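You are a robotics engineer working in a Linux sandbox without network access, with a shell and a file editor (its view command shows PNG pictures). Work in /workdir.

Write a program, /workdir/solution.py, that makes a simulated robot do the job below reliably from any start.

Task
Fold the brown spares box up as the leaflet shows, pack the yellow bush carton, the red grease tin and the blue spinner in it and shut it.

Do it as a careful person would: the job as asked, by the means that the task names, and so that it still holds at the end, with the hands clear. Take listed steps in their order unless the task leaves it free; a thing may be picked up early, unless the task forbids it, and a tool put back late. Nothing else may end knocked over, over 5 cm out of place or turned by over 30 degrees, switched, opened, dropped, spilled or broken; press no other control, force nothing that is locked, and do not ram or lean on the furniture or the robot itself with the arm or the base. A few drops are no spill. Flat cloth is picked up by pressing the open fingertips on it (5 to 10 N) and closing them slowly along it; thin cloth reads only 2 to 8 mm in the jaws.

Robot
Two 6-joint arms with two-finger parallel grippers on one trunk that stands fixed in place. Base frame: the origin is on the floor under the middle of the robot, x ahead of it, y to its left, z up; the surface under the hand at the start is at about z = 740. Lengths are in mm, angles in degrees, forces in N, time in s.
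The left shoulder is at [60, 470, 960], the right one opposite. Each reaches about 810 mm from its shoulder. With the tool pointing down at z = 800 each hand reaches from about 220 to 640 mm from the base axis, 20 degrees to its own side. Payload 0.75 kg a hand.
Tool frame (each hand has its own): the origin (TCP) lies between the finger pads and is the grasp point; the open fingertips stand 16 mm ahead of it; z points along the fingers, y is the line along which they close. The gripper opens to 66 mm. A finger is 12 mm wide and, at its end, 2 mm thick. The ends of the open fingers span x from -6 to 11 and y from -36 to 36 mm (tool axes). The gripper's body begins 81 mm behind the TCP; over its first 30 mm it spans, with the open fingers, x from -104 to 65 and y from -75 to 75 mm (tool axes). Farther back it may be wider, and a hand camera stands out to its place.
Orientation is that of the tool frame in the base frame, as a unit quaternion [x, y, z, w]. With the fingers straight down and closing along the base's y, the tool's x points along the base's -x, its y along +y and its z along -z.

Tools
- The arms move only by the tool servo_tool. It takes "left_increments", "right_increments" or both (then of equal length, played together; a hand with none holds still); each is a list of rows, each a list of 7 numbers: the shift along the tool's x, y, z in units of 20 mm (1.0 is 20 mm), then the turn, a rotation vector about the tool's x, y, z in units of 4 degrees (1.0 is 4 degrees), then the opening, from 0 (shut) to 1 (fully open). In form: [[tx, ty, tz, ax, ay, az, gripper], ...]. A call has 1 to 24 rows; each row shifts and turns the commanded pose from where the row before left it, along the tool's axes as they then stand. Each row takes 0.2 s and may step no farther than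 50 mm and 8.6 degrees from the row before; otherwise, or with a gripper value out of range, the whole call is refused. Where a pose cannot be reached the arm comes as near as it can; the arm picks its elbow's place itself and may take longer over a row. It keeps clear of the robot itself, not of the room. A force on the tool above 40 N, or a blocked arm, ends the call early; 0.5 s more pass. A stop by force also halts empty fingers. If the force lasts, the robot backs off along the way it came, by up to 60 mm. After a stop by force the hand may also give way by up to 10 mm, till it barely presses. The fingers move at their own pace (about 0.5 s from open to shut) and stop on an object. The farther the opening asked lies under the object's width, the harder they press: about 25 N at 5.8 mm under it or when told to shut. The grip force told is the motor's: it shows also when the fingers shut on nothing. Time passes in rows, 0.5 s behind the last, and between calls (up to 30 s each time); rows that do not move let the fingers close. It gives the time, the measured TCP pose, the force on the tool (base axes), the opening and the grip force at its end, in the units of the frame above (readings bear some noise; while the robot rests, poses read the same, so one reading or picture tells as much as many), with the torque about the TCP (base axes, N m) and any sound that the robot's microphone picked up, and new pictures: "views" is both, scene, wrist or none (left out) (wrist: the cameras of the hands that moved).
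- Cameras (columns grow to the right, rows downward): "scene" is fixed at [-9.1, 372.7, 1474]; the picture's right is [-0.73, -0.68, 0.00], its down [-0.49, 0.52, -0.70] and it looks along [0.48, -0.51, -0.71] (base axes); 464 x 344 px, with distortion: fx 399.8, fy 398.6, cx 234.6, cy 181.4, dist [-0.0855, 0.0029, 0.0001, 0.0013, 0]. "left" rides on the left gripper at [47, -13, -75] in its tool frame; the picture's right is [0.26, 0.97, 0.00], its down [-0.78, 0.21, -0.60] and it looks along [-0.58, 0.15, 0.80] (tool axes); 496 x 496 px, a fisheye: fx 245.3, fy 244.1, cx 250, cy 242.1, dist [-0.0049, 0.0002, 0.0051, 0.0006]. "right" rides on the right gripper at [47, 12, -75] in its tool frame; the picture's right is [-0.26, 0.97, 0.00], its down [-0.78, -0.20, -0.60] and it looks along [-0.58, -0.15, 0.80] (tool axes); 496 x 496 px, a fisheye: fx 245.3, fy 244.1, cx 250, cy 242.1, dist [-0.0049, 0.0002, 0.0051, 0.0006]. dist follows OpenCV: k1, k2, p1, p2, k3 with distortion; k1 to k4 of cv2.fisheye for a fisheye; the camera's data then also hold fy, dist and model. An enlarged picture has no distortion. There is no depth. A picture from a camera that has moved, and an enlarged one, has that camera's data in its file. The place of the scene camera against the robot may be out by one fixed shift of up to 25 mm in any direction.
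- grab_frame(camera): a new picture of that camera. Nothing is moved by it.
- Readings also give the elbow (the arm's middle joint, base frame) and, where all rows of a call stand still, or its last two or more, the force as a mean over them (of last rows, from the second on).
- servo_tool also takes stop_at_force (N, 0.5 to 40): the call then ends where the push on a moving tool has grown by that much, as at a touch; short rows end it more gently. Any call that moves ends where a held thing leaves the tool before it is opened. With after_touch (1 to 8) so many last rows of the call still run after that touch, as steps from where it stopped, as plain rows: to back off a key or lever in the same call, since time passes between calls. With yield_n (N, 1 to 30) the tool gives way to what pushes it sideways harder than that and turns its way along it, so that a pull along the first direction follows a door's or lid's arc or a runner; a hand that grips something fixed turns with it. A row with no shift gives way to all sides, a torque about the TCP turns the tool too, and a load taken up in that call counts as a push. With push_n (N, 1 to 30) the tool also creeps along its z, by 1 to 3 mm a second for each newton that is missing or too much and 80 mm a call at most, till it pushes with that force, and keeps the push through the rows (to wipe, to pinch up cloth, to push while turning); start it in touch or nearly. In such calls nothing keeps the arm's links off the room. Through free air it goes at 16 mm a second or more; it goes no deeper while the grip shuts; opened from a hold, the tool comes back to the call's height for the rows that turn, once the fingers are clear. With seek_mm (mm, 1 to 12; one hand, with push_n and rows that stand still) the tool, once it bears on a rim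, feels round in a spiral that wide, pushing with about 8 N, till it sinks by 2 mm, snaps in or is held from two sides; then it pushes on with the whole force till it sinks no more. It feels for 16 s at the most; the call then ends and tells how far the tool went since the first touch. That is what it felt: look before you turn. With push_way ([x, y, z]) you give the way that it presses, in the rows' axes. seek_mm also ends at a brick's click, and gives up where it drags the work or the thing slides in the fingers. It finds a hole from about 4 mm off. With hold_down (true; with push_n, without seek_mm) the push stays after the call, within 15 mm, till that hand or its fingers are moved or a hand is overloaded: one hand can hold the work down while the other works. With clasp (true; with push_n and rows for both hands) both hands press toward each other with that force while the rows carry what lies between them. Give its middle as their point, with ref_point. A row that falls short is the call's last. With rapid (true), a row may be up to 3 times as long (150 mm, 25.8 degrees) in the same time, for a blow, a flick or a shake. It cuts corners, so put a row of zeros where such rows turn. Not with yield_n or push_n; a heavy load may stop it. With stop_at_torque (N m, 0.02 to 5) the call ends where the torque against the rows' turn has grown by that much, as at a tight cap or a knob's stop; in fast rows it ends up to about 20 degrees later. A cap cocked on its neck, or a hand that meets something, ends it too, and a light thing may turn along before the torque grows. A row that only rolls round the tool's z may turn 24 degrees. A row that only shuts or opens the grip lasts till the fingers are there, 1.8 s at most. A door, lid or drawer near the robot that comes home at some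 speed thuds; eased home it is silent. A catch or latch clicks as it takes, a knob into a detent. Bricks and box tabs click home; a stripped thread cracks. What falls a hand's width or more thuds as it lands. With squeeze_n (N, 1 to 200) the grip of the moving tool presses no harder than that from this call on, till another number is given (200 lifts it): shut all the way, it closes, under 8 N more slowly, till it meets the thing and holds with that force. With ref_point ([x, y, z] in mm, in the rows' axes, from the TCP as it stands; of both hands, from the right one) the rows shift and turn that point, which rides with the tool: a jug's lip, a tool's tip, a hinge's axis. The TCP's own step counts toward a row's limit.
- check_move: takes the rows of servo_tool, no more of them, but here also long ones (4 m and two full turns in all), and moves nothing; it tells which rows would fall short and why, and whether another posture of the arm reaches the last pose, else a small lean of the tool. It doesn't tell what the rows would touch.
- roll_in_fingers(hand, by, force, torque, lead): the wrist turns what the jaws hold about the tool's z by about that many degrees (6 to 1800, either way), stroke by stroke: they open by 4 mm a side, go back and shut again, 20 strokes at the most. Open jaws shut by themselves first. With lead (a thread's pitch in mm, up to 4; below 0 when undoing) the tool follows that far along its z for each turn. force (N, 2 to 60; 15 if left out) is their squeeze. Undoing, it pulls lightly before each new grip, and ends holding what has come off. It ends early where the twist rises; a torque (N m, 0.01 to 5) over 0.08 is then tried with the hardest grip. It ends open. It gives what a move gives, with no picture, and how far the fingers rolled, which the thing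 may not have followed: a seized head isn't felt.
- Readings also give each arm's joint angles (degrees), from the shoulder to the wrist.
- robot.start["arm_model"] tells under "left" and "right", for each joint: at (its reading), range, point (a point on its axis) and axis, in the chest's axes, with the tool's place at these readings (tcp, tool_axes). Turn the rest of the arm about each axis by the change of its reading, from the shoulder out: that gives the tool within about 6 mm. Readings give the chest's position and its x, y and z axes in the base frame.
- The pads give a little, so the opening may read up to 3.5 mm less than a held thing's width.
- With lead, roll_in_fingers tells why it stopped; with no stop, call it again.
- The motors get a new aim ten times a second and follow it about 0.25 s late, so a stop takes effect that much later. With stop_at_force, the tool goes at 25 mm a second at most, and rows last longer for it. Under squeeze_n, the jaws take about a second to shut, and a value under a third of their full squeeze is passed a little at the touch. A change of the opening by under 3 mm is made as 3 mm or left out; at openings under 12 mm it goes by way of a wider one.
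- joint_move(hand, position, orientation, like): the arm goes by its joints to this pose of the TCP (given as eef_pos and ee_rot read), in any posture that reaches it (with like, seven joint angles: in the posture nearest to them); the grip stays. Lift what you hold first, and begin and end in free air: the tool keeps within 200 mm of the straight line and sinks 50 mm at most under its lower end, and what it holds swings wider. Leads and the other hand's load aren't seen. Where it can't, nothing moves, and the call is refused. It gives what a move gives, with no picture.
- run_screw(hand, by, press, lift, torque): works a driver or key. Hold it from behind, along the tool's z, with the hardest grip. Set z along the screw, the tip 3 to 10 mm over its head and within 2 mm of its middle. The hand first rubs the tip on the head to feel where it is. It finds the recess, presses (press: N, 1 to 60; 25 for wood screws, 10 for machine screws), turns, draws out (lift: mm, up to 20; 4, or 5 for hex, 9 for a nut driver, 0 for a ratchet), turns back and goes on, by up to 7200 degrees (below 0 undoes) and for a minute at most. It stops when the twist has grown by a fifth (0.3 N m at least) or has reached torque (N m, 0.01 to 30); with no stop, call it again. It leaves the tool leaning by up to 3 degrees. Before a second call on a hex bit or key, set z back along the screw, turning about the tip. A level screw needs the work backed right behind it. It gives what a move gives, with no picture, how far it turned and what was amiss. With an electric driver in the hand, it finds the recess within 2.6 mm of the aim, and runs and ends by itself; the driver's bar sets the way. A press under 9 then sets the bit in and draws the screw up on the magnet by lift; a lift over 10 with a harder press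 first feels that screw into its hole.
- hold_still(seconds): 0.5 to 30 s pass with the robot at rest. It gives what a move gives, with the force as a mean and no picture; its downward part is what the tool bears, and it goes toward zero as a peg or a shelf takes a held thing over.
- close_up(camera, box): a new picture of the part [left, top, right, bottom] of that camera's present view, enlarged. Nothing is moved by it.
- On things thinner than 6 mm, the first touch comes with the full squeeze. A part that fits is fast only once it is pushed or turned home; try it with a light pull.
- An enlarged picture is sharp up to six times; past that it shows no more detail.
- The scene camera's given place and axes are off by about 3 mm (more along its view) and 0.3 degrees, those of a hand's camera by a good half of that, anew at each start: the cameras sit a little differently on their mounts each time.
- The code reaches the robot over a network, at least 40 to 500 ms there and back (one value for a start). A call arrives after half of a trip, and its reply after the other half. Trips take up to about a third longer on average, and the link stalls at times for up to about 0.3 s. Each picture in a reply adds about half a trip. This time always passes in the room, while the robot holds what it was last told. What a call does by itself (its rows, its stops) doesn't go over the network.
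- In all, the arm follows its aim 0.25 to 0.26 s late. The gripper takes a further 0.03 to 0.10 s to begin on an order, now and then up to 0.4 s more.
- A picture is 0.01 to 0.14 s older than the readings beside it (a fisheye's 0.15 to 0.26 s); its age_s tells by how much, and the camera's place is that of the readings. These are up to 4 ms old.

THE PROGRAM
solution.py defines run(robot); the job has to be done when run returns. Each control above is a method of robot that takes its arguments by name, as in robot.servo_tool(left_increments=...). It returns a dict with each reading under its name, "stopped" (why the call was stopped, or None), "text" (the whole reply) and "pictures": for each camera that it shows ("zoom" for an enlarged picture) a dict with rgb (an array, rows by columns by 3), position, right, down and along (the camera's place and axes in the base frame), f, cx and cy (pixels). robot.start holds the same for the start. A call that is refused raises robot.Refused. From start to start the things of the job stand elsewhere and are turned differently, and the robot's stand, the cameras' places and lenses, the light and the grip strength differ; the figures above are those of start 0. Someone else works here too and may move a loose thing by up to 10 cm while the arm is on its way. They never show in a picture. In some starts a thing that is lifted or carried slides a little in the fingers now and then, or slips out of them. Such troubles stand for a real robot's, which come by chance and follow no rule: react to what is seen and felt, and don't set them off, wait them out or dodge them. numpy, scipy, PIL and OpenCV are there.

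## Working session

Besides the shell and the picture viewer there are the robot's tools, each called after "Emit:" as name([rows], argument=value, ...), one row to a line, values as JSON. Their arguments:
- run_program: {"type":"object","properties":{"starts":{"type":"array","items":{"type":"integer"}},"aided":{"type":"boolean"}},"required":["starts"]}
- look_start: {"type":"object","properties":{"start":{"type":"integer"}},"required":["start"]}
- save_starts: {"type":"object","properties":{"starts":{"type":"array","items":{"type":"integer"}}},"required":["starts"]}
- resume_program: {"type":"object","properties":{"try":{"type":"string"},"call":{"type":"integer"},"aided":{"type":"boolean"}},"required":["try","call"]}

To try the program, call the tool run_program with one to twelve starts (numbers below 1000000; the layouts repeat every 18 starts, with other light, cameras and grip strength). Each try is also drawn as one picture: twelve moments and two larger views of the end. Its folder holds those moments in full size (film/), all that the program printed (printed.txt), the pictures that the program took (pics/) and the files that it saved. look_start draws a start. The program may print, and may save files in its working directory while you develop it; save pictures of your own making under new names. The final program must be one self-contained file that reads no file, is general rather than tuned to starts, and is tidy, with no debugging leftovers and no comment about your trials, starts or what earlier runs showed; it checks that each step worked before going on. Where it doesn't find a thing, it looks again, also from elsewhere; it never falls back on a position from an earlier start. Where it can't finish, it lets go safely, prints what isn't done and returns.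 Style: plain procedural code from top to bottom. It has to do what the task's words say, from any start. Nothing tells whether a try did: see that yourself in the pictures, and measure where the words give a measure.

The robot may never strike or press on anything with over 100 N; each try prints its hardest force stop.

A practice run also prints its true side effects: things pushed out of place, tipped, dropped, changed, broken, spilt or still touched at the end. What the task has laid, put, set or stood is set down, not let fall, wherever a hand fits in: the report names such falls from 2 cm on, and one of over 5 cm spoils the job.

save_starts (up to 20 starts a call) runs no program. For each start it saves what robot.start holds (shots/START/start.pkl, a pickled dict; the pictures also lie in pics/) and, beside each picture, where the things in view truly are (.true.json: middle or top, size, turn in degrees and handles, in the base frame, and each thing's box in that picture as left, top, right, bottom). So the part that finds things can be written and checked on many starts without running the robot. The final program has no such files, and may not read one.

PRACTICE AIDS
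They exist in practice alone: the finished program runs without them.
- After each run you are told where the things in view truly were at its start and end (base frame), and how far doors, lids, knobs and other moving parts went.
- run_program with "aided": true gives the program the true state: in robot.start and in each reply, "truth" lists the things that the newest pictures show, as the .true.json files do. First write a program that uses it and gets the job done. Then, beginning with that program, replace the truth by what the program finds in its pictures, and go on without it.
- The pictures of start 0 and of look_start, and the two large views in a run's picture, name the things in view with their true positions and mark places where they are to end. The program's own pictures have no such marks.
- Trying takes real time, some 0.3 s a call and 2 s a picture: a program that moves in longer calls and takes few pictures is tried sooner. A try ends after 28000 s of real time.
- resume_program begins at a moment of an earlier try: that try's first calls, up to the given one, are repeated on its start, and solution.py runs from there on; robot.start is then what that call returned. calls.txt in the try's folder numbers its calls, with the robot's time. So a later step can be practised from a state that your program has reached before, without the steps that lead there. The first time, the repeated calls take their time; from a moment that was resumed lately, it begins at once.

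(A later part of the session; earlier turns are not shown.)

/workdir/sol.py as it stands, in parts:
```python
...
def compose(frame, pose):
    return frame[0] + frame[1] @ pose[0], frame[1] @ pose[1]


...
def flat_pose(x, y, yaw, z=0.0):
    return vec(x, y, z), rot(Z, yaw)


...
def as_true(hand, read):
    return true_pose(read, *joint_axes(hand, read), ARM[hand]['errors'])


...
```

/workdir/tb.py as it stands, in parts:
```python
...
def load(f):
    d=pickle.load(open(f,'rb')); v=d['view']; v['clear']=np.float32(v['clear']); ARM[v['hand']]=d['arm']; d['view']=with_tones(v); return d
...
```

```bash
cd /workdir && for s in 13 1; do echo "--- $s"; sed -n '/== step 10/,/LET GO/p' runs/093_start$s/log.txt | grep -vE "travel|settle" | sed -E 's/ +/ /g; s/hold_clear_of_lid>hold_by_front/hold/; s/>press>touch_down/>pr/; s/ top=83\(80\)//; s/ in=96\(99\)//' | cut -c1-130; done
```

```text
--- 13
== step 10 shutting the lid call 774 t 1301.9 cpu 35
## look 777 l True 98 [366.4 -4.3] -4.4 err [ 0.2 -0.5 0.2]
779 hold>pr l [ 1. 86. 78.] e [0.7 0.7 0.1] Fz 4 g 0.0 | box-0,1,-0 
781 hold>pr l [-1. 86. 52.] e [-0.9 0.7 -1.3] Fz 9 g 0.0 | box0,-0,-0 
782 hold>pr l [-1. 88. 51.] e [ 0. 2.5 -0.5] Fz 20 g 0.0 | box0,0,-0 t2 
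783 hold l [-17. 93. 30.] e [-17. 8.4 -23.3] Fz 3 g 0.0 | box0,-0,-0 bk=36
## look 786 r True 98 [365.6 -3.7] -4.5 err [-1.2 0.8 0.2] bk=36
789 shut_lid r [ -2. -246. 93.] e [-2.2 0.5 -3.8] Fz 6 g 0.0 | box1,-1,-0 
790 shut_lid r [ -4. -96. 185.] e [-3.7 -0.6 -1.1] Fz 1 g 0.0 | box1,-0,-0 lid=6
791 shut_lid r [ -3. -30. 171.] e [-2.9 -0.8 -2.3] Fz 1 g 0.0 | box1,2,-0 t9 bk=90 lid=17
792 shut_lid r [ -3. -10. 160.] e [-2.9 -0.8 -1.9] Fz 2 g 0.0 | box1,2,-0 t9 lid=30
793 shut_lid r [ -3. 3. 148.] e [-2.7 -2.4 -2.3] Fz 3 g 0.0 | box1,2,-0 t9 lid=40
794 shut_lid r [ 8. 10. 133.] e [ 8.1 -8.8 -3.2] Fz 5 g 0.0 | box11,14,0 t4 lid=44 tk=63
795 shut_lid l [ -6. 105. 30.] e [2.3 1.4 3.5] Fz -6 g 0.0 | box11,14,-0 t4 tk=58
796 shut_lid l [ -0. 111. 82.] e [-0.3 2.5 0.3] Fz 5 g 0.0 | box8,24,-1 tk=51
797 shut_lid r [-2. 38. 99.] e [-2. -1.4 -0.9] Fz 5 g 0.0 | box9,25,-1 lid=65 tk=49
798 shut_lid l [ 8. 90. 67.] e [ 7.7 19.5 -12.8] Fz -2 g 0.0 | box13,27,-3 lid=62 tk=95
799 shut_lid l [ 6. 89. 52.] e [ 5.9 15.1 -10.1] Fz -3 g 0.0 | box13,31,-2 lid=67 tk=106
799 shut_lid r [ 3. 47. 95.] e [ 2.8 1.8 13.2] Fz 16 g 0.0 | box13,31,-2 
800 shut_lid l [ -0. 133. 91.] e [-0.5 3.3 0.5] Fz -10 g 0.0 | box11,34,-1 lid=77 tk=8
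801 shut_lid r [-2. 46. 70.] e [-1.9 -1. 0.2] Fz 4 g 0.0 | box11,34,-1 lid=84 tk=-25 wN=92
802 shut_lid r [-2. 47. 62.] e [-2. -1.1 1. ] Fz 7 g 0.0 | box11,33,-1 lid=88 tk=-42
803 shut_lid r [-2. 48. 94.] e [-0.2 1.2 2. ] Fz -8 g 0.0 | box11,33,-1 lid=73 tk=-7
## look 807 r True 78 86 [378.3 22.3] -5.1 err [-0.5 -6. 0.2] bk=63(56) lid=46(51) tk=82(-7)
## TROUBLE 807 shut_lid the lid did not stay down
## PRINT While shutting the lid: the lid did not stay down.
## LET GO
--- 1
== step 10 shutting the lid call 846 t 1656.3 cpu 48
## look 849 l True 97 [375.1 -1.1] -1.8 err [-0.8 -0. -0.2]
851 hold>pr l [-2. 86. 79.] e [-2.4 0.7 0.7] Fz 5 g 0.0 | box1,0,0 
854 hold>pr l [-2. 83. 52.] e [-2.4 -1.8 -0.6] Fz 10 g 0.0 | box1,0,0 
855 hold>pr l [-2. 85. 52.] e [-0.1 1.6 -0.1] Fz 17 g 0.0 | box1,-0,0 in=99
856 hold l [-2. 85. 52.] e [-2.5 -0.2 -0.9] Fz 21 g 0.0 | box1,-0,0 
## look 859 r True 98 [373.8 -0.4] -1.7 err [-2.1 0.9 -0.1] bk=39
862 shut_lid r [ 2. -238. 104.] e [ 1.6 2.2 -2.3] Fz 6 g 0.0 | box2,-1,0 
863 shut_lid r [ -2. -96. 185.] e [-2.5 -1. -0.9] Fz 0 g 0.0 | box2,-1,0 lid=5
864 shut_lid r [ -4. -29. 175.] e [-3.9 0.6 1.7] Fz 1 g 0.0 | box2,-1,0 lid=25
865 shut_lid r [ -3. -7. 162.] e [-2.9 2. 0.5] Fz 2 g 0.0 | box2,-1,0 lid=35
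866 shut_lid r [ -2. 8. 150.] e [-2.2 2.4 -0.3] Fz 2 g 0.0 | box2,-1,0 lid=44
867 shut_lid r [ -2. 20. 136.] e [-2. 1.5 -0.3] Fz 2 g 0.0 | box2,-1,0 lid=51
868 shut_lid l [-0. 86. 52.] e [ 0.8 1.5 -0.3] Fz -1 g 0.0 | box2,-1,0 
869 shut_lid l [ -1. 109. 81.] e [-0.7 0.5 -0.9] Fz 3 g 0.0 | box2,-1,0 
870 shut_lid r [-1. 39. 99.] e [-0.6 -0.7 -0.3] Fz 2 g 0.0 | box2,-1,0 lid=69
871 shut_lid l [ 0. 72. 79.] e [ 0.2 1.8 -0.7] Fz 4 g 0.0 | box2,-1,0 tk=99
872 shut_lid l [ 2. 73. 62.] e [ 1.9 -0.9 0.5] Fz 5 g 0.0 | box2,-1,0 lid=80 tk=97
872 shut_lid r [ 0. 44. 81.] e [ 0.1 -1.1 -1. ] Fz 4 g 0.0 | box2,-1,0 
873 shut_lid l [ -1. 132. 88.] e [-0.7 1.7 -1.9] Fz -9 g 0.0 | box2,-1,0 tk=94
874 shut_lid r [ 0. 46. 70.] e [ 0.1 -0.9 0.2] Fz 4 g 0.0 | box2,-1,0 lid=84
875 shut_lid r [ 1. 49. 60.] e [ 1.3 0.8 -1. ] Fz 4 g 0.0 | box2,-1,0 lid=88 tk=92
876 shut_lid r [ 0. 50. 91.] e [-0.8 0.9 1. ] Fz -8 g 0.0 | box2,-1,0 
## look 880 r True 91 92 [374.6 -2.1] -2.1 err [-1.3 -0.7 -0.4] bk=88 lid=88 tk=88(91)
## PRINT The box is folded, packed and shut.
== end 882 1718.3 cpu 51 eNF=90 sN=90 fw=90 in=99 top=80 eNB=89 bk=87 eFF=90 sF=91 eFB=90 lid=88 wN=93 wF=94 tk=91
```

View /workdir/runs/093_start13/film.png

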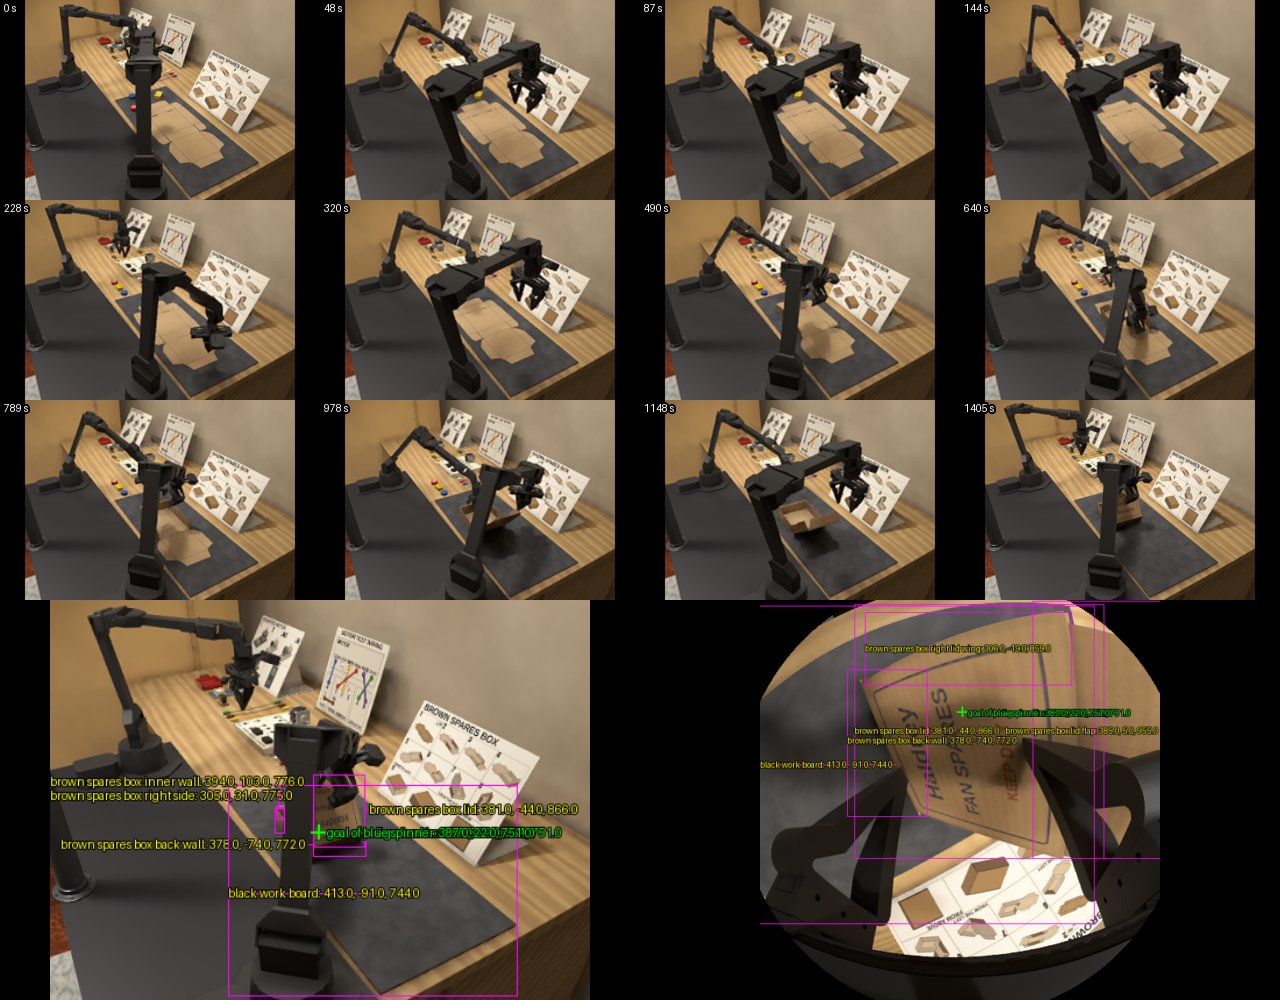

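```bash
cd /workdir && for d in runs/093_start{0,1,3,4,6,7,8,11,15} runs/092_start{2,12}; do echo "${d##*start}: $(grep -E "shut_lid r" $d/log.txt | tail -2 | head -1 | sed -E 's/ +/ /g' | cut -d' ' -f4- | cut -c1-70) || $(grep '== end' $d/log.txt | grep -oE '(bk|lid)=[0-9]+' | tr '\n' ' ') $(grep '## look' $d/log.txt | tail -1 | grep -oE 'True( [0-9]+)+|(bk|lid)=[0-9]+' | tr '\n' ' ')"; done; for s in 0 1 3 4 6 7 8 9 10 11 13 15; do echo -n "$s: "; sed -n '/== step 3/,/== step 4/p' runs/093_start$s/log.txt | grep -E "^## (look|TROUBLE)|crack_side r|sweep_side r" | awk '/crack_side/{k="c"} /sweep_side/{k="s"} /TROUBLE/{printf "TROUBLE "} /^## look/{ if(k!=""){printf "%s",k; if(match($0,/s[NF]=[0-9()-]+/)) printf ":%s",substr($0,RSTART+1,RLENGTH-1); printf " "} k=""}'; echo; done
```

```text
0: [-1. 46. 60.] e [-1.1 -2.4 -0.3] Fz 5 g 0.0 | box1,1,-0 lid=89 tk=90 || bk=87 lid=89  True 100 bk=88 lid=88 
1: [ 1. 49. 60.] e [ 1.3 0.8 -1. ] Fz 4 g 0.0 | box2,-1,0 lid=88 tk=92 || bk=87 lid=88  True 91 92 bk=88 lid=88 
3: [ 1. 48. 59.] e [ 1.3 -0.2 -1.6] Fz 4 g 0.0 | box1,-2,-0 lid=89 tk=90 || bk=87 lid=89  True 99 bk=88 lid=88 
4: [-2. 47. 56.] e [-2.2 -1.4 -4.7] Fz 2 g 0.0 | box1,-2,0 lid=90 tk=90 || bk=87 lid=91  True 98 bk=89 lid=87 
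6: [-2. 45. 58.] e [-2.2 -3.4 -2.4] Fz 3 g 0.0 | box2,-0,-0 lid=90 tk=90 || bk=87 lid=89  True 100 bk=89 lid=88 
7: [-1. 47. 57.] e [-1.3 -1.2 -3.6] Fz 3 g 0.0 | box2,-1,-0 lid=89 tk=91 || bk=89 lid=89  True 98 bk=90 lid=87 
8: [-1. 48. 57.] e [-1.1 -0. -3.2] Fz 2 g 0.0 | box1,-0,-0 lid=90 tk=89 || bk=88 lid=91  True 99 bk=88 lid=88 
11: [-1. 47. 57.] e [-1.5 -1.5 -3.8] Fz 3 g 0.0 | box1,0,-0 lid=91 tk=89 || bk=88 lid=91  True 100 bk=88 lid=88 
15: [-4. 45. 58.] e [-4.4 -3.1 -2.4] Fz 5 g 0.0 | box2,-1,0 lid=91 tk=89 || bk=87 lid=91  True 97 bk=89 lid=87 
2: [-2. 46. 59.] e [-1.6 -2.7 -1.3] Fz 4 g 0.0 | box1,-0,-0 lid=90 tk=89 || bk=87 lid=90  True 99 bk=87 lid=90 
12: [-2. 48. 57.] e [-2.2 -0.3 -3.7] Fz 3 g 0.0 | box-0,-1,-0 lid=90 tk=89 || bk=87 lid=91  True 99 bk=89 lid=87 
0: c s:N=59 s:N=88 c s:F=58 s:F=84 
1: c s:N=60 s:N=86 c s:F=58 s:F=84 
3: c c c c s:N=61 s:N=87 c s:F=57 s:F=85 
4: c c c c s:N=60 s:N=87 c s:F=59 s:F=85 
6: c c c s:N=59 s:N=86 c s:F=59 s:F=83 
7: c c c c c c c c c c c:N=15(11) s:N=56 s:N=85 c s:F=60 s:F=84 
8: c c s:N=59 s:N=88 c s:F=59 s:F=86 
9: c c s:N=60 s:N=87 c s:F=58 s:F=85 
10: c c s:N=60 s:N=87 c s:F=52 s:F=84 
11: c c:N=19(21) s:N=64 s:N=89 c s:F=57 s:F=83 
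13: c c:N=18(14) s:N=57 s:N=86 c s:F=60 s:F=84 
15: c c s:N=61 s:N=88 c s:F=14(15) c:F=15(27) s:F=59 s:F=83 
```

```bash
cd /workdir && sed -n '/== step 3/,/TROUBLE/p' runs/093_start7/log.txt | grep -E "crack_side r|crack_side>settle|sweep_side r|## look" | sed -E 's/ +/ /g; s/fold_side>//' | cut -c1-110 | head -48
```

```text
## look 252 r True 98 [389.1 -1.8] -2.1 err [-0.3 -0.2 -0.1] 
## look 263 r True 97 [389.3 -1.6] -2.1 err [-0.2 0.1 -0.1] 
265 crack_side>settle r [-105. -47. 7.] e [-1.8 -2.4 1.5] Fz 4 g 65.8 | box0,-0,0 
266 crack_side>settle r [-105. -45. 5.] e [-1.2 0.2 -0.4] Fz 3 g 65.8 | box0,-0,0 
267 crack_side>settle r [-103. -45. 5.] e [ 0. -0.3 -0. ] Fz 2 g 65.8 | box0,-0,0 
268 crack_side r [-105. -47. -0.] e [-1.4 -1.8 -1.3] Fz 16 g 66.1 | box0,-0,0 
269 crack_side r [-102. -48. -0.] e [ 0.9 -2. 0.1] Fz 21 g 57.7 | box0,-0,0 
270 crack_side r [-96. -53. 2.] e [ 5.9 -4.9 -0.1] Fz 17 g 39.5 | box-0,-0,0 
271 crack_side r [-106. -46. 64.] e [1.2 1.9 1.7] Fz -7 g 66.1 | box0,-0,0 
## look 274 r True 98 [389.1 -1.8] -2.0 err [-0.4 -0.2 -0. ] 
276 crack_side>settle r [-103. -46. 5.] e [ 0.4 -1.1 -0.4] Fz 4 g 66.1 | box0,0,0 
277 crack_side>settle r [-103. -46. 4.] e [ 0.7 -1. -0.8] Fz 5 g 66.1 | box0,0,0 
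278 crack_side>settle r [-103. -45. 4.] e [ 0.2 -0.5 -0.7] Fz -4 g 66.1 | box0,0,0 
279 crack_side>settle r [-104. -45. 4.] e [-0.3 -0.2 -0.7] Fz -7 g 66.1 | box0,0,0 
280 crack_side>settle r [-104. -45. 6.] e [-0.3 0.1 0.6] Fz -6 g 66.1 | box0,0,0 
281 crack_side r [-105. -47. -0.] e [-1.5 -2. -1.2] Fz 19 g 66.1 | box0,0,0 
282 crack_side r [-102. -48. 0.] e [ 1.1 -1.6 0.1] Fz 19 g 57.7 | box0,0,0 
283 crack_side r [-97. -53. 2.] e [ 4.3 -5. -0.1] Fz 19 g 41.7 | box0,0,0 
284 crack_side r [-106. -46. 64.] e [0.4 1.2 1.9] Fz -6 g 65.8 | box0,0,0 
## look 287 r True 98 [388.7 -1.7] -1.9 err [-0.5 -0.1 0. ] 
289 crack_side>settle r [-105. -46. 5.] e [-1.7 -1. 0.3] Fz 4 g 65.8 | box0,0,-0 
290 crack_side>settle r [-104. -46. 4.] e [-0.6 -1. -1.3] Fz 3 g 65.8 | box0,0,-0 
291 crack_side>settle r [-104. -45. 4.] e [-0.3 -0.3 -0.8] Fz -2 g 65.8 | box0,0,-0 
292 crack_side>settle r [-103. -44. 7.] e [0.6 1. 1.7] Fz -6 g 65.8 | box0,0,-0 
293 crack_side>settle r [-104. -45. 6.] e [-0.8 0.4 0.8] Fz 2 g 65.8 | box0,0,-0 
294 crack_side r [-105. -49. -0.] e [-2. -3.5 -1.2] Fz 15 g 66.1 | box0,0,-0 
295 crack_side r [-102. -50. -0.] e [ 1.3 -2.7 0.1] Fz 19 g 56.6 | box0,0,-0 
296 crack_side r [-92. -57. 1.] e [ 9.6 -6.8 -0.4] Fz 17 g 27.4 | box0,0,-0 
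297 crack_side r [-108. -49. 64.] e [-0.1 1.1 2.4] Fz -7 g 65.5 | box0,0,-0 
## look 300 r True 97 [388.8 -1.5] -1.9 err [-0.4 0.1 0. ] 
302 crack_side>settle r [-103. -45. 5.] e [ 0.4 0.1 -0.2] Fz 3 g 65.5 | box0,-0,-0 
303 crack_side>settle r [-103. -44. 5.] e [ 0. 0.8 -0.2] Fz 2 g 65.5 | box0,-0,-0 
304 crack_side>settle r [-104. -45. 4.] e [-0.7 0.3 -1. ] Fz -6 g 65.5 | box0,-0,-0 
305 crack_side>settle r [-102. -46. 4.] e [ 1.6 -0.6 -0.9] Fz -7 g 65.5 | box0,-0,-0 
306 crack_side>settle r [-103. -44. 6.] e [0.2 0.9 0.7] Fz -8 g 65.5 | box0,-0,-0 
307 crack_side r [-107. -49. 0.] e [-3.2 -3.9 -1.1] Fz 17 g 66.1 | box0,-0,-0 
308 crack_side r [-107. -49. -0.] e [-3.3 -3.9 -1.5] Fz 20 g 66.1 | box0,-0,0 
309 crack_side r [-102. -50. -0.] e [ 2. -1.5 0.1] Fz 17 g 56.3 | box0,-0,0 
310 crack_side r [-98. -55. 2.] e [ 4.7 -5.2 -0.1] Fz 16 g 39.8 | box0,-0,0 
311 crack_side r [-110. -49. 63.] e [-1.4 0.9 1.3] Fz -8 g 65.8 | box0,-0,0 
## look 314 r True 98 [388.4 -1.9] -1.9 err [-0.6 -0.1 -0.1] 
316 crack_side>settle r [-103. -45. 5.] e [ 0.6 -0.4 -0.2] Fz 4 g 65.8 | box1,0,0 
317 crack_side>settle r [-103. -44. 5.] e [ 0.8 0.7 -0. ] Fz 2 g 65.8 | box1,0,0 
318 crack_side>settle r [-104. -44. 6.] e [-1. 1.4 0.4] Fz -6 g 65.8 | box1,0,0 
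319 crack_side>settle r [-103. -44. 6.] e [0.3 0.8 0.5] Fz -6 g 65.8 | box1,0,0 
320 crack_side>settle r [-103. -46. 5.] e [-0. -1.4 -0.6] Fz -8 g 65.8 | box1,0,0 
321 crack_side r [-105. -47. -0.] e [-1.9 -1.6 -1.6] Fz 16 g 66.1 | box1,0,0 
322 crack_side r [-102. -48. -0.] e [ 1.2 -2.1 0.3] Fz 18 g 56.6 | box1,0,0 
```

```bash
cd /workdir && cat > tc.py <<'E'
"""tc.py RUNGLOB: crack attempts"""
import sys,glob,pickle,re; from sol import *
for r in sorted(glob.glob('runs/'+sys.argv[1])):
    try: st=pickle.load(open(r+'/state_3.pkl','rb'))[0]
    except FileNotFoundError: continue
    ARM.update(st['ARM']); G={}
    for l in open(r+'/log.txt'):
        m=re.match(r'(\d+) \S*crack_side r .* g ([\d.]+)',l)
        if m: G[int(m[1])]=float(m[2])
    f=open(r+'/trace.pkl','rb'); T=[]
    while True:
        try: t=pickle.load(f)
        except EOFError: break
        if t['where'].endswith('crack_side') and t['hand']=='right' and t['n'] in G: T.append(t)
    groups=[]
    for t in T:
        if groups and t['n']-groups[-1][-1]['n']<=1: groups[-1].append(t)
        else: groups.append([t])
    out=[]
    for g in groups:
        p,R=as_true('right',g[0]['read']); side=1 if p[0]>400 else -1
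        if side!=int(sys.argv[2]): continue
        def depth(t):
            c=as_true('right',t['read'])[1][:,1]; return -(c*np.sign(c[0]*side))[2]*G[t['n']]
        k=next(i for i,t in enumerate(g) if G[t['n']]<64 or i==len(g)-1)
        out.append(f"{depth(g[k-1]):.1f}>{depth(g[k]):.1f} g{G[g[k]['n']]:.0f} n{sum(G[t['n']]>49.8 for t in g[k+1:-1])}")
    print(r[9:],' | '.join(out))
E
OMP_NUM_THREADS=1 python3 tc.py '09[23]_*' -1; echo;  OMP_NUM_THREADS=1 python3 tc.py '09[23]_*' 1
```

```text
start12 2.0>1.9 g64 n5 | 2.1>2.0 g64 n9
start2 1.8>1.7 g60 n1 | 2.0>1.9 g61 n9
start0 1.9>1.9 g61 n8
start1 2.3>2.1 g58 n7
start10 1.6>1.6 g60 n0 | 1.8>1.5 g60 n9
start11 2.0>1.8 g62 n5 | 2.0>-1.7 g63 n8
start13 1.8>1.7 g59 n0 | 2.0>2.0 g58 n9
start15 2.2>2.0 g61 n4 | 2.2>1.9 g60 n9
start3 1.6>1.7 g61 n2 | 1.6>1.6 g60 n0 | 1.5>1.7 g61 n5 | 1.7>1.7 g60 n9
start4 2.1>1.9 g62 n3 | 2.1>1.9 g61 n3 | 2.2>2.1 g60 n4 | 2.2>2.2 g61 n9
start6 1.6>1.6 g58 n0 | 1.6>1.7 g59 n0 | 1.8>1.6 g60 n9
start7 1.7>1.7 g58 n0 | 1.7>1.7 g58 n0 | 1.6>1.5 g57 n0 | 1.7>2.0 g56 n0 | 1.9>1.7 g57 n0 | 1.7>1.9 g58 n0 | 1.8>1.8 g56 n0 | 1.5>1.6 g57 n0 | 1.9>1.7 g57 n3 | 1.8>1.6 g57 n1 | 1.8>1.8 g58 n8
start8 2.0>1.8 g60 n5 | 2.2>1.8 g62 n9
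start9 1.8>1.8 g60 n4 | 1.9>2.0 g61 n9

start12 1.7>2.3 g58 n8
start2 1.9>2.2 g59 n8
start0 2.0>1.5 g62 n8
start1 1.8>2.1 g59 n9
start10 2.3>2.1 g63 n8
start11 2.1>2.1 g60 n9
start13 2.1>2.0 g64 n7
start15 1.8>1.8 g61 n6 | 1.9>2.0 g60 n8
start3 2.2>2.1 g61 n9
start4 2.0>2.2 g61 n8
start6 2.0>2.4 g61 n8
start7 -9.9>-14.3 g63 n3
start8 1.9>2.1 g62 n9
start9 2.1>1.8 g62 n8
```

```bash
cd /workdir && sed -n '/== step 9/,/== step 10/p' runs/093_start1/log.txt | grep -E "## spot|>>|set_down l|close_on l" | sed -E 's/ +/ /g; s/pack>//' | cut -c1-120 | head -40; for d in runs/093_start*; do echo "${d##*start}: $(grep -E '## look' $d/log.txt | awk '{q=0; for(i=6;i<=9;i++) if($i~/^[0-9]+$/ && $i+0>q) q=$i+0; if(q<90) printf "%s%s:%d ",$3,$4,q}')"; done
```

```text
## spot 748 blue spinner None
## spot 752 blue spinner (array([322., 429., 750.]), 45) err [-0.8 0.6 0. ] tilt 0
759 take>close_on l [-67. 428. -4.] e [-0.6 1.3 0. ] Fz 5 g 65.5 | box1,0,0 
760 take>close_on l [-65. 427. -5.] e [ 1.9 0.6 -0.4] Fz 4 g 40.8 | box1,0,0 
761 take>close_on l [-67. 429. 34.] e [-0.3 2.4 -0.6] Fz -8 g 40.8 | box1,0,0 
766 set_down l [27. -5. 6.] e [-0.6 0.5 -0.6] Fz 4 g 40.8 | box1,-0,0 
767 set_down l [28. -6. 6.] e [-0.3 0.4 -0.5] Fz 0 g 49.8 | box1,-0,0 
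768 set_down l [29. -7. 32.] e [ 1.2 -0.7 -1.3] Fz -7 g 49.8 | box1,-0,0 
769 set_down l [29. 7. 76.] e [ 0.8 0.3 -0.5] Fz -5 g 49.8 | box1,-0,0 
## spot 775 blue spinner (array([403., -7., 761.]), 0) err [2.2 1.5 0. ] tilt 0
## spot 781 red grease tin None
## spot 785 red grease tin (array([320., 346., 750.]), 45) err [-0.6 -0.7 0. ] tilt 0
792 take>close_on l [-66. 344. -6.] e [ 0.2 -0.2 -1.4] Fz 7 g 65.8 | box1,0,0 
793 take>close_on l [-64. 343. -6.] e [ 1.8 -1. -1.6] Fz 1 g 42.2 | box1,0,0 
794 take>close_on l [-66. 346. 33.] e [-0.3 1.2 -1.9] Fz -9 g 42.2 | box1,0,0 
801 set_down l [-26. -40. 5.] e [-0.8 0.9 -1.8] Fz 5 g 42.2 | box1,-0,0 
802 set_down l [-26. -40. 5.] e [-0.8 0.9 -1.8] Fz 0 g 51.2 | box1,-0,0 
803 set_down l [-25. -41. 31.] e [ 0.2 0.5 -1.6] Fz -7 g 51.2 | box1,-0,0 
804 set_down l [-27. -29. 76.] e [-2.4 -0.7 0.1] Fz -4 g 51.2 | box1,-0,0 
## spot 810 red grease tin (array([348., -39., 761.]), 45) err [ 1.1 -0.9 0. ] tilt 0
## spot 816 yellow bush carton None
## spot 821 yellow bush carton (array([322., 512., 750.]), 180) err [-2.8 5.6 0. ] 0 tilt 0
826 take>close_on l [-69. 512. -3.] e [0.9 0.9 0.7] Fz 4 g 66.0 | box0,0,0 
827 take>close_on l [-69. 511. -4.] e [ 1.7 0.3 -0.3] Fz 3 g 35.2 | box0,0,0 
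828 take>close_on l [-71. 510. 36.] e [-0.7 -0.8 0.7] Fz -8 g 35.2 | box0,0,0 
837 set_down l [-27. 21. 8.] e [0.7 0.2 1.5] Fz 6 g 35.2 | box1,-0,0 
838 set_down l [-27. 21. 8.] e [ 0.5 -0.1 1.6] Fz 2 g 44.2 | box1,-0,0 
839 set_down l [-29. 22. 33.] e [-1.1 0.8 -0.2] Fz -8 g 44.2 | box1,-0,0 
840 set_down l [-30. 34. 77.] e [-1.6 1. 0.8] Fz -6 g 44.2 | box1,-0,0 
## spot 846 yellow bush carton (array([348., 21., 761.]), 88) err [1.2 1.2 0. ] 0 tilt 0
0: 
1: 366r:89 431r:87 589r:86 603r:81 608r:75 
10: 
11: 
13: 807r:86 818l:84 845r:77 
15: 335r:89 
3: 
4: 
6: 
7: 
8: 
9: 
```

```bash
cd /workdir && cat > ti.py <<'E'
"""ti.py RUN_startS FROM: true places of the things at each view"""
import sys,glob,pickle; last={}
for f in sorted(glob.glob(f'runs/{sys.argv[1]}/view_*.pkl')):
    d=pickle.load(open(f,'rb'))
    for n in('blue spinner','red grease tin','yellow bush carton'):
        if n in d['now']:
            c=[round(x) for x in d['now'][n]['centre']]+[d['now'][n]['tilt']]
            if max(abs(a-b) for a,b in zip(c,last.get(n,[0]*4)))>3 and d['view']['id']>=int(sys.argv[2]): print(d['view']['id'],d['where'][:30],n,c)
            last[n]=c
E
python3 ti.py 093_start1 700; OMP_NUM_THREADS=1 python3 tv6.py 093_start1 608 589
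```

```text
772 look blue spinner [401, -8, 761, 0]
807 look red grease tin [347, -38, 761, 0]
843 look yellow bush carton [347, 20, 761, 0]
859 look blue spinner [384, 53, 761, 0]
859 look yellow bush carton [340, 22, 761, 0]
608 True [-1.2 -0.7 -0.2] {'wall top': (83, 80), 'inner wall': (96, 99)}
589 True [-0.1  0.7 -0.1] {'wall top': (83, 80), 'inner wall': (96, 99)}
```

View /workdir/v.png

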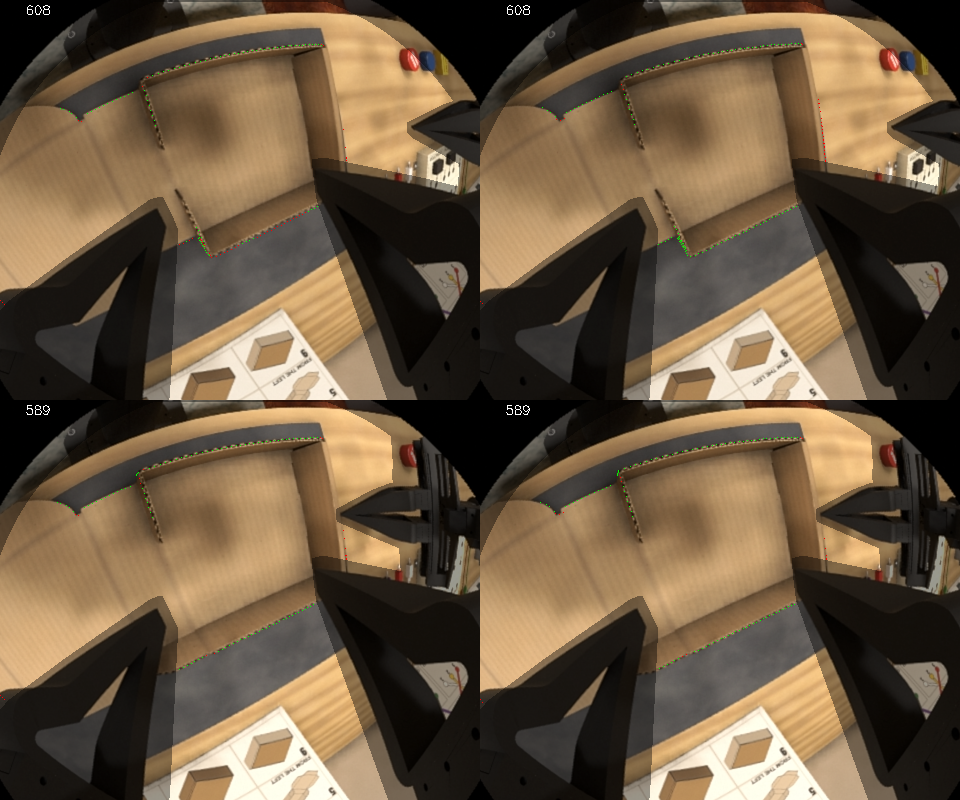

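```bash
cd /workdir && cat > tbo.py <<'E'
import sys,glob,pickle; from sol import *
np.set_printoptions(precision=0,suppress=True,linewidth=220)
for r in sorted(glob.glob('runs/09[23]_*')):
    st,D=pickle.load(open(r+'/state_3.pkl','rb')); b=D['seen']['black work board']; B=st['BOX']['board']
    F=compose(D['offset'],flat_pose(*b['centre'][:2],b['yaw']+90,BOARD_TOP)); c=(B[::40]-F[0])@F[1]
    print(r[5:],'over x',abs(c[:,0])-175,'over y',abs(c[:,1])-390,end=' ;\n')
E
OMP_NUM_THREADS=1 python3 tbo.py
```

```text
092_start12 over x [-13.   7.  -4.  -2.] over y [ 3. -2. -4. -9.] ;
092_start2 over x [ 2. -8. -5. -1.] over y [-2. -1. -5. -4.] ;
093_start0 over x [ -9.   3. -13.   7.] over y [  6.  -1.  -5. -12.] ;
093_start1 over x [-1. -5. -3. -3.] over y [  5.   6. -12. -11.] ;
093_start10 over x [-13.   7. -10.   4.] over y [  5.  -3.  -3. -11.] ;
093_start11 over x [-9.  3. -4. -2.] over y [  4.   1.  -7. -10.] ;
093_start13 over x [-9.  3. -5. -1.] over y [ 3. -1. -5. -9.] ;
093_start15 over x [-8.  2. -7.  1.] over y [  4.  -1.  -5. -10.] ;
093_start3 over x [ 0. -6. -4. -2.] over y [-2. -1. -5. -4.] ;
093_start4 over x [-6. -0. -9.  3.] over y [ 3. -1. -5. -9.] ;
093_start6 over x [ 0. -6. -4. -2.] over y [-3. -2. -4. -3.] ;
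093_start7 over x [ 1. -7. -3. -3.] over y [ 0.  2. -8. -6.] ;
093_start8 over x [ 3. -9. -3. -3.] over y [-1.  1. -8. -5.] ;
093_start9 over x [ 0. -6. -6.  0.] over y [-2. -3. -3. -4.] ;
```

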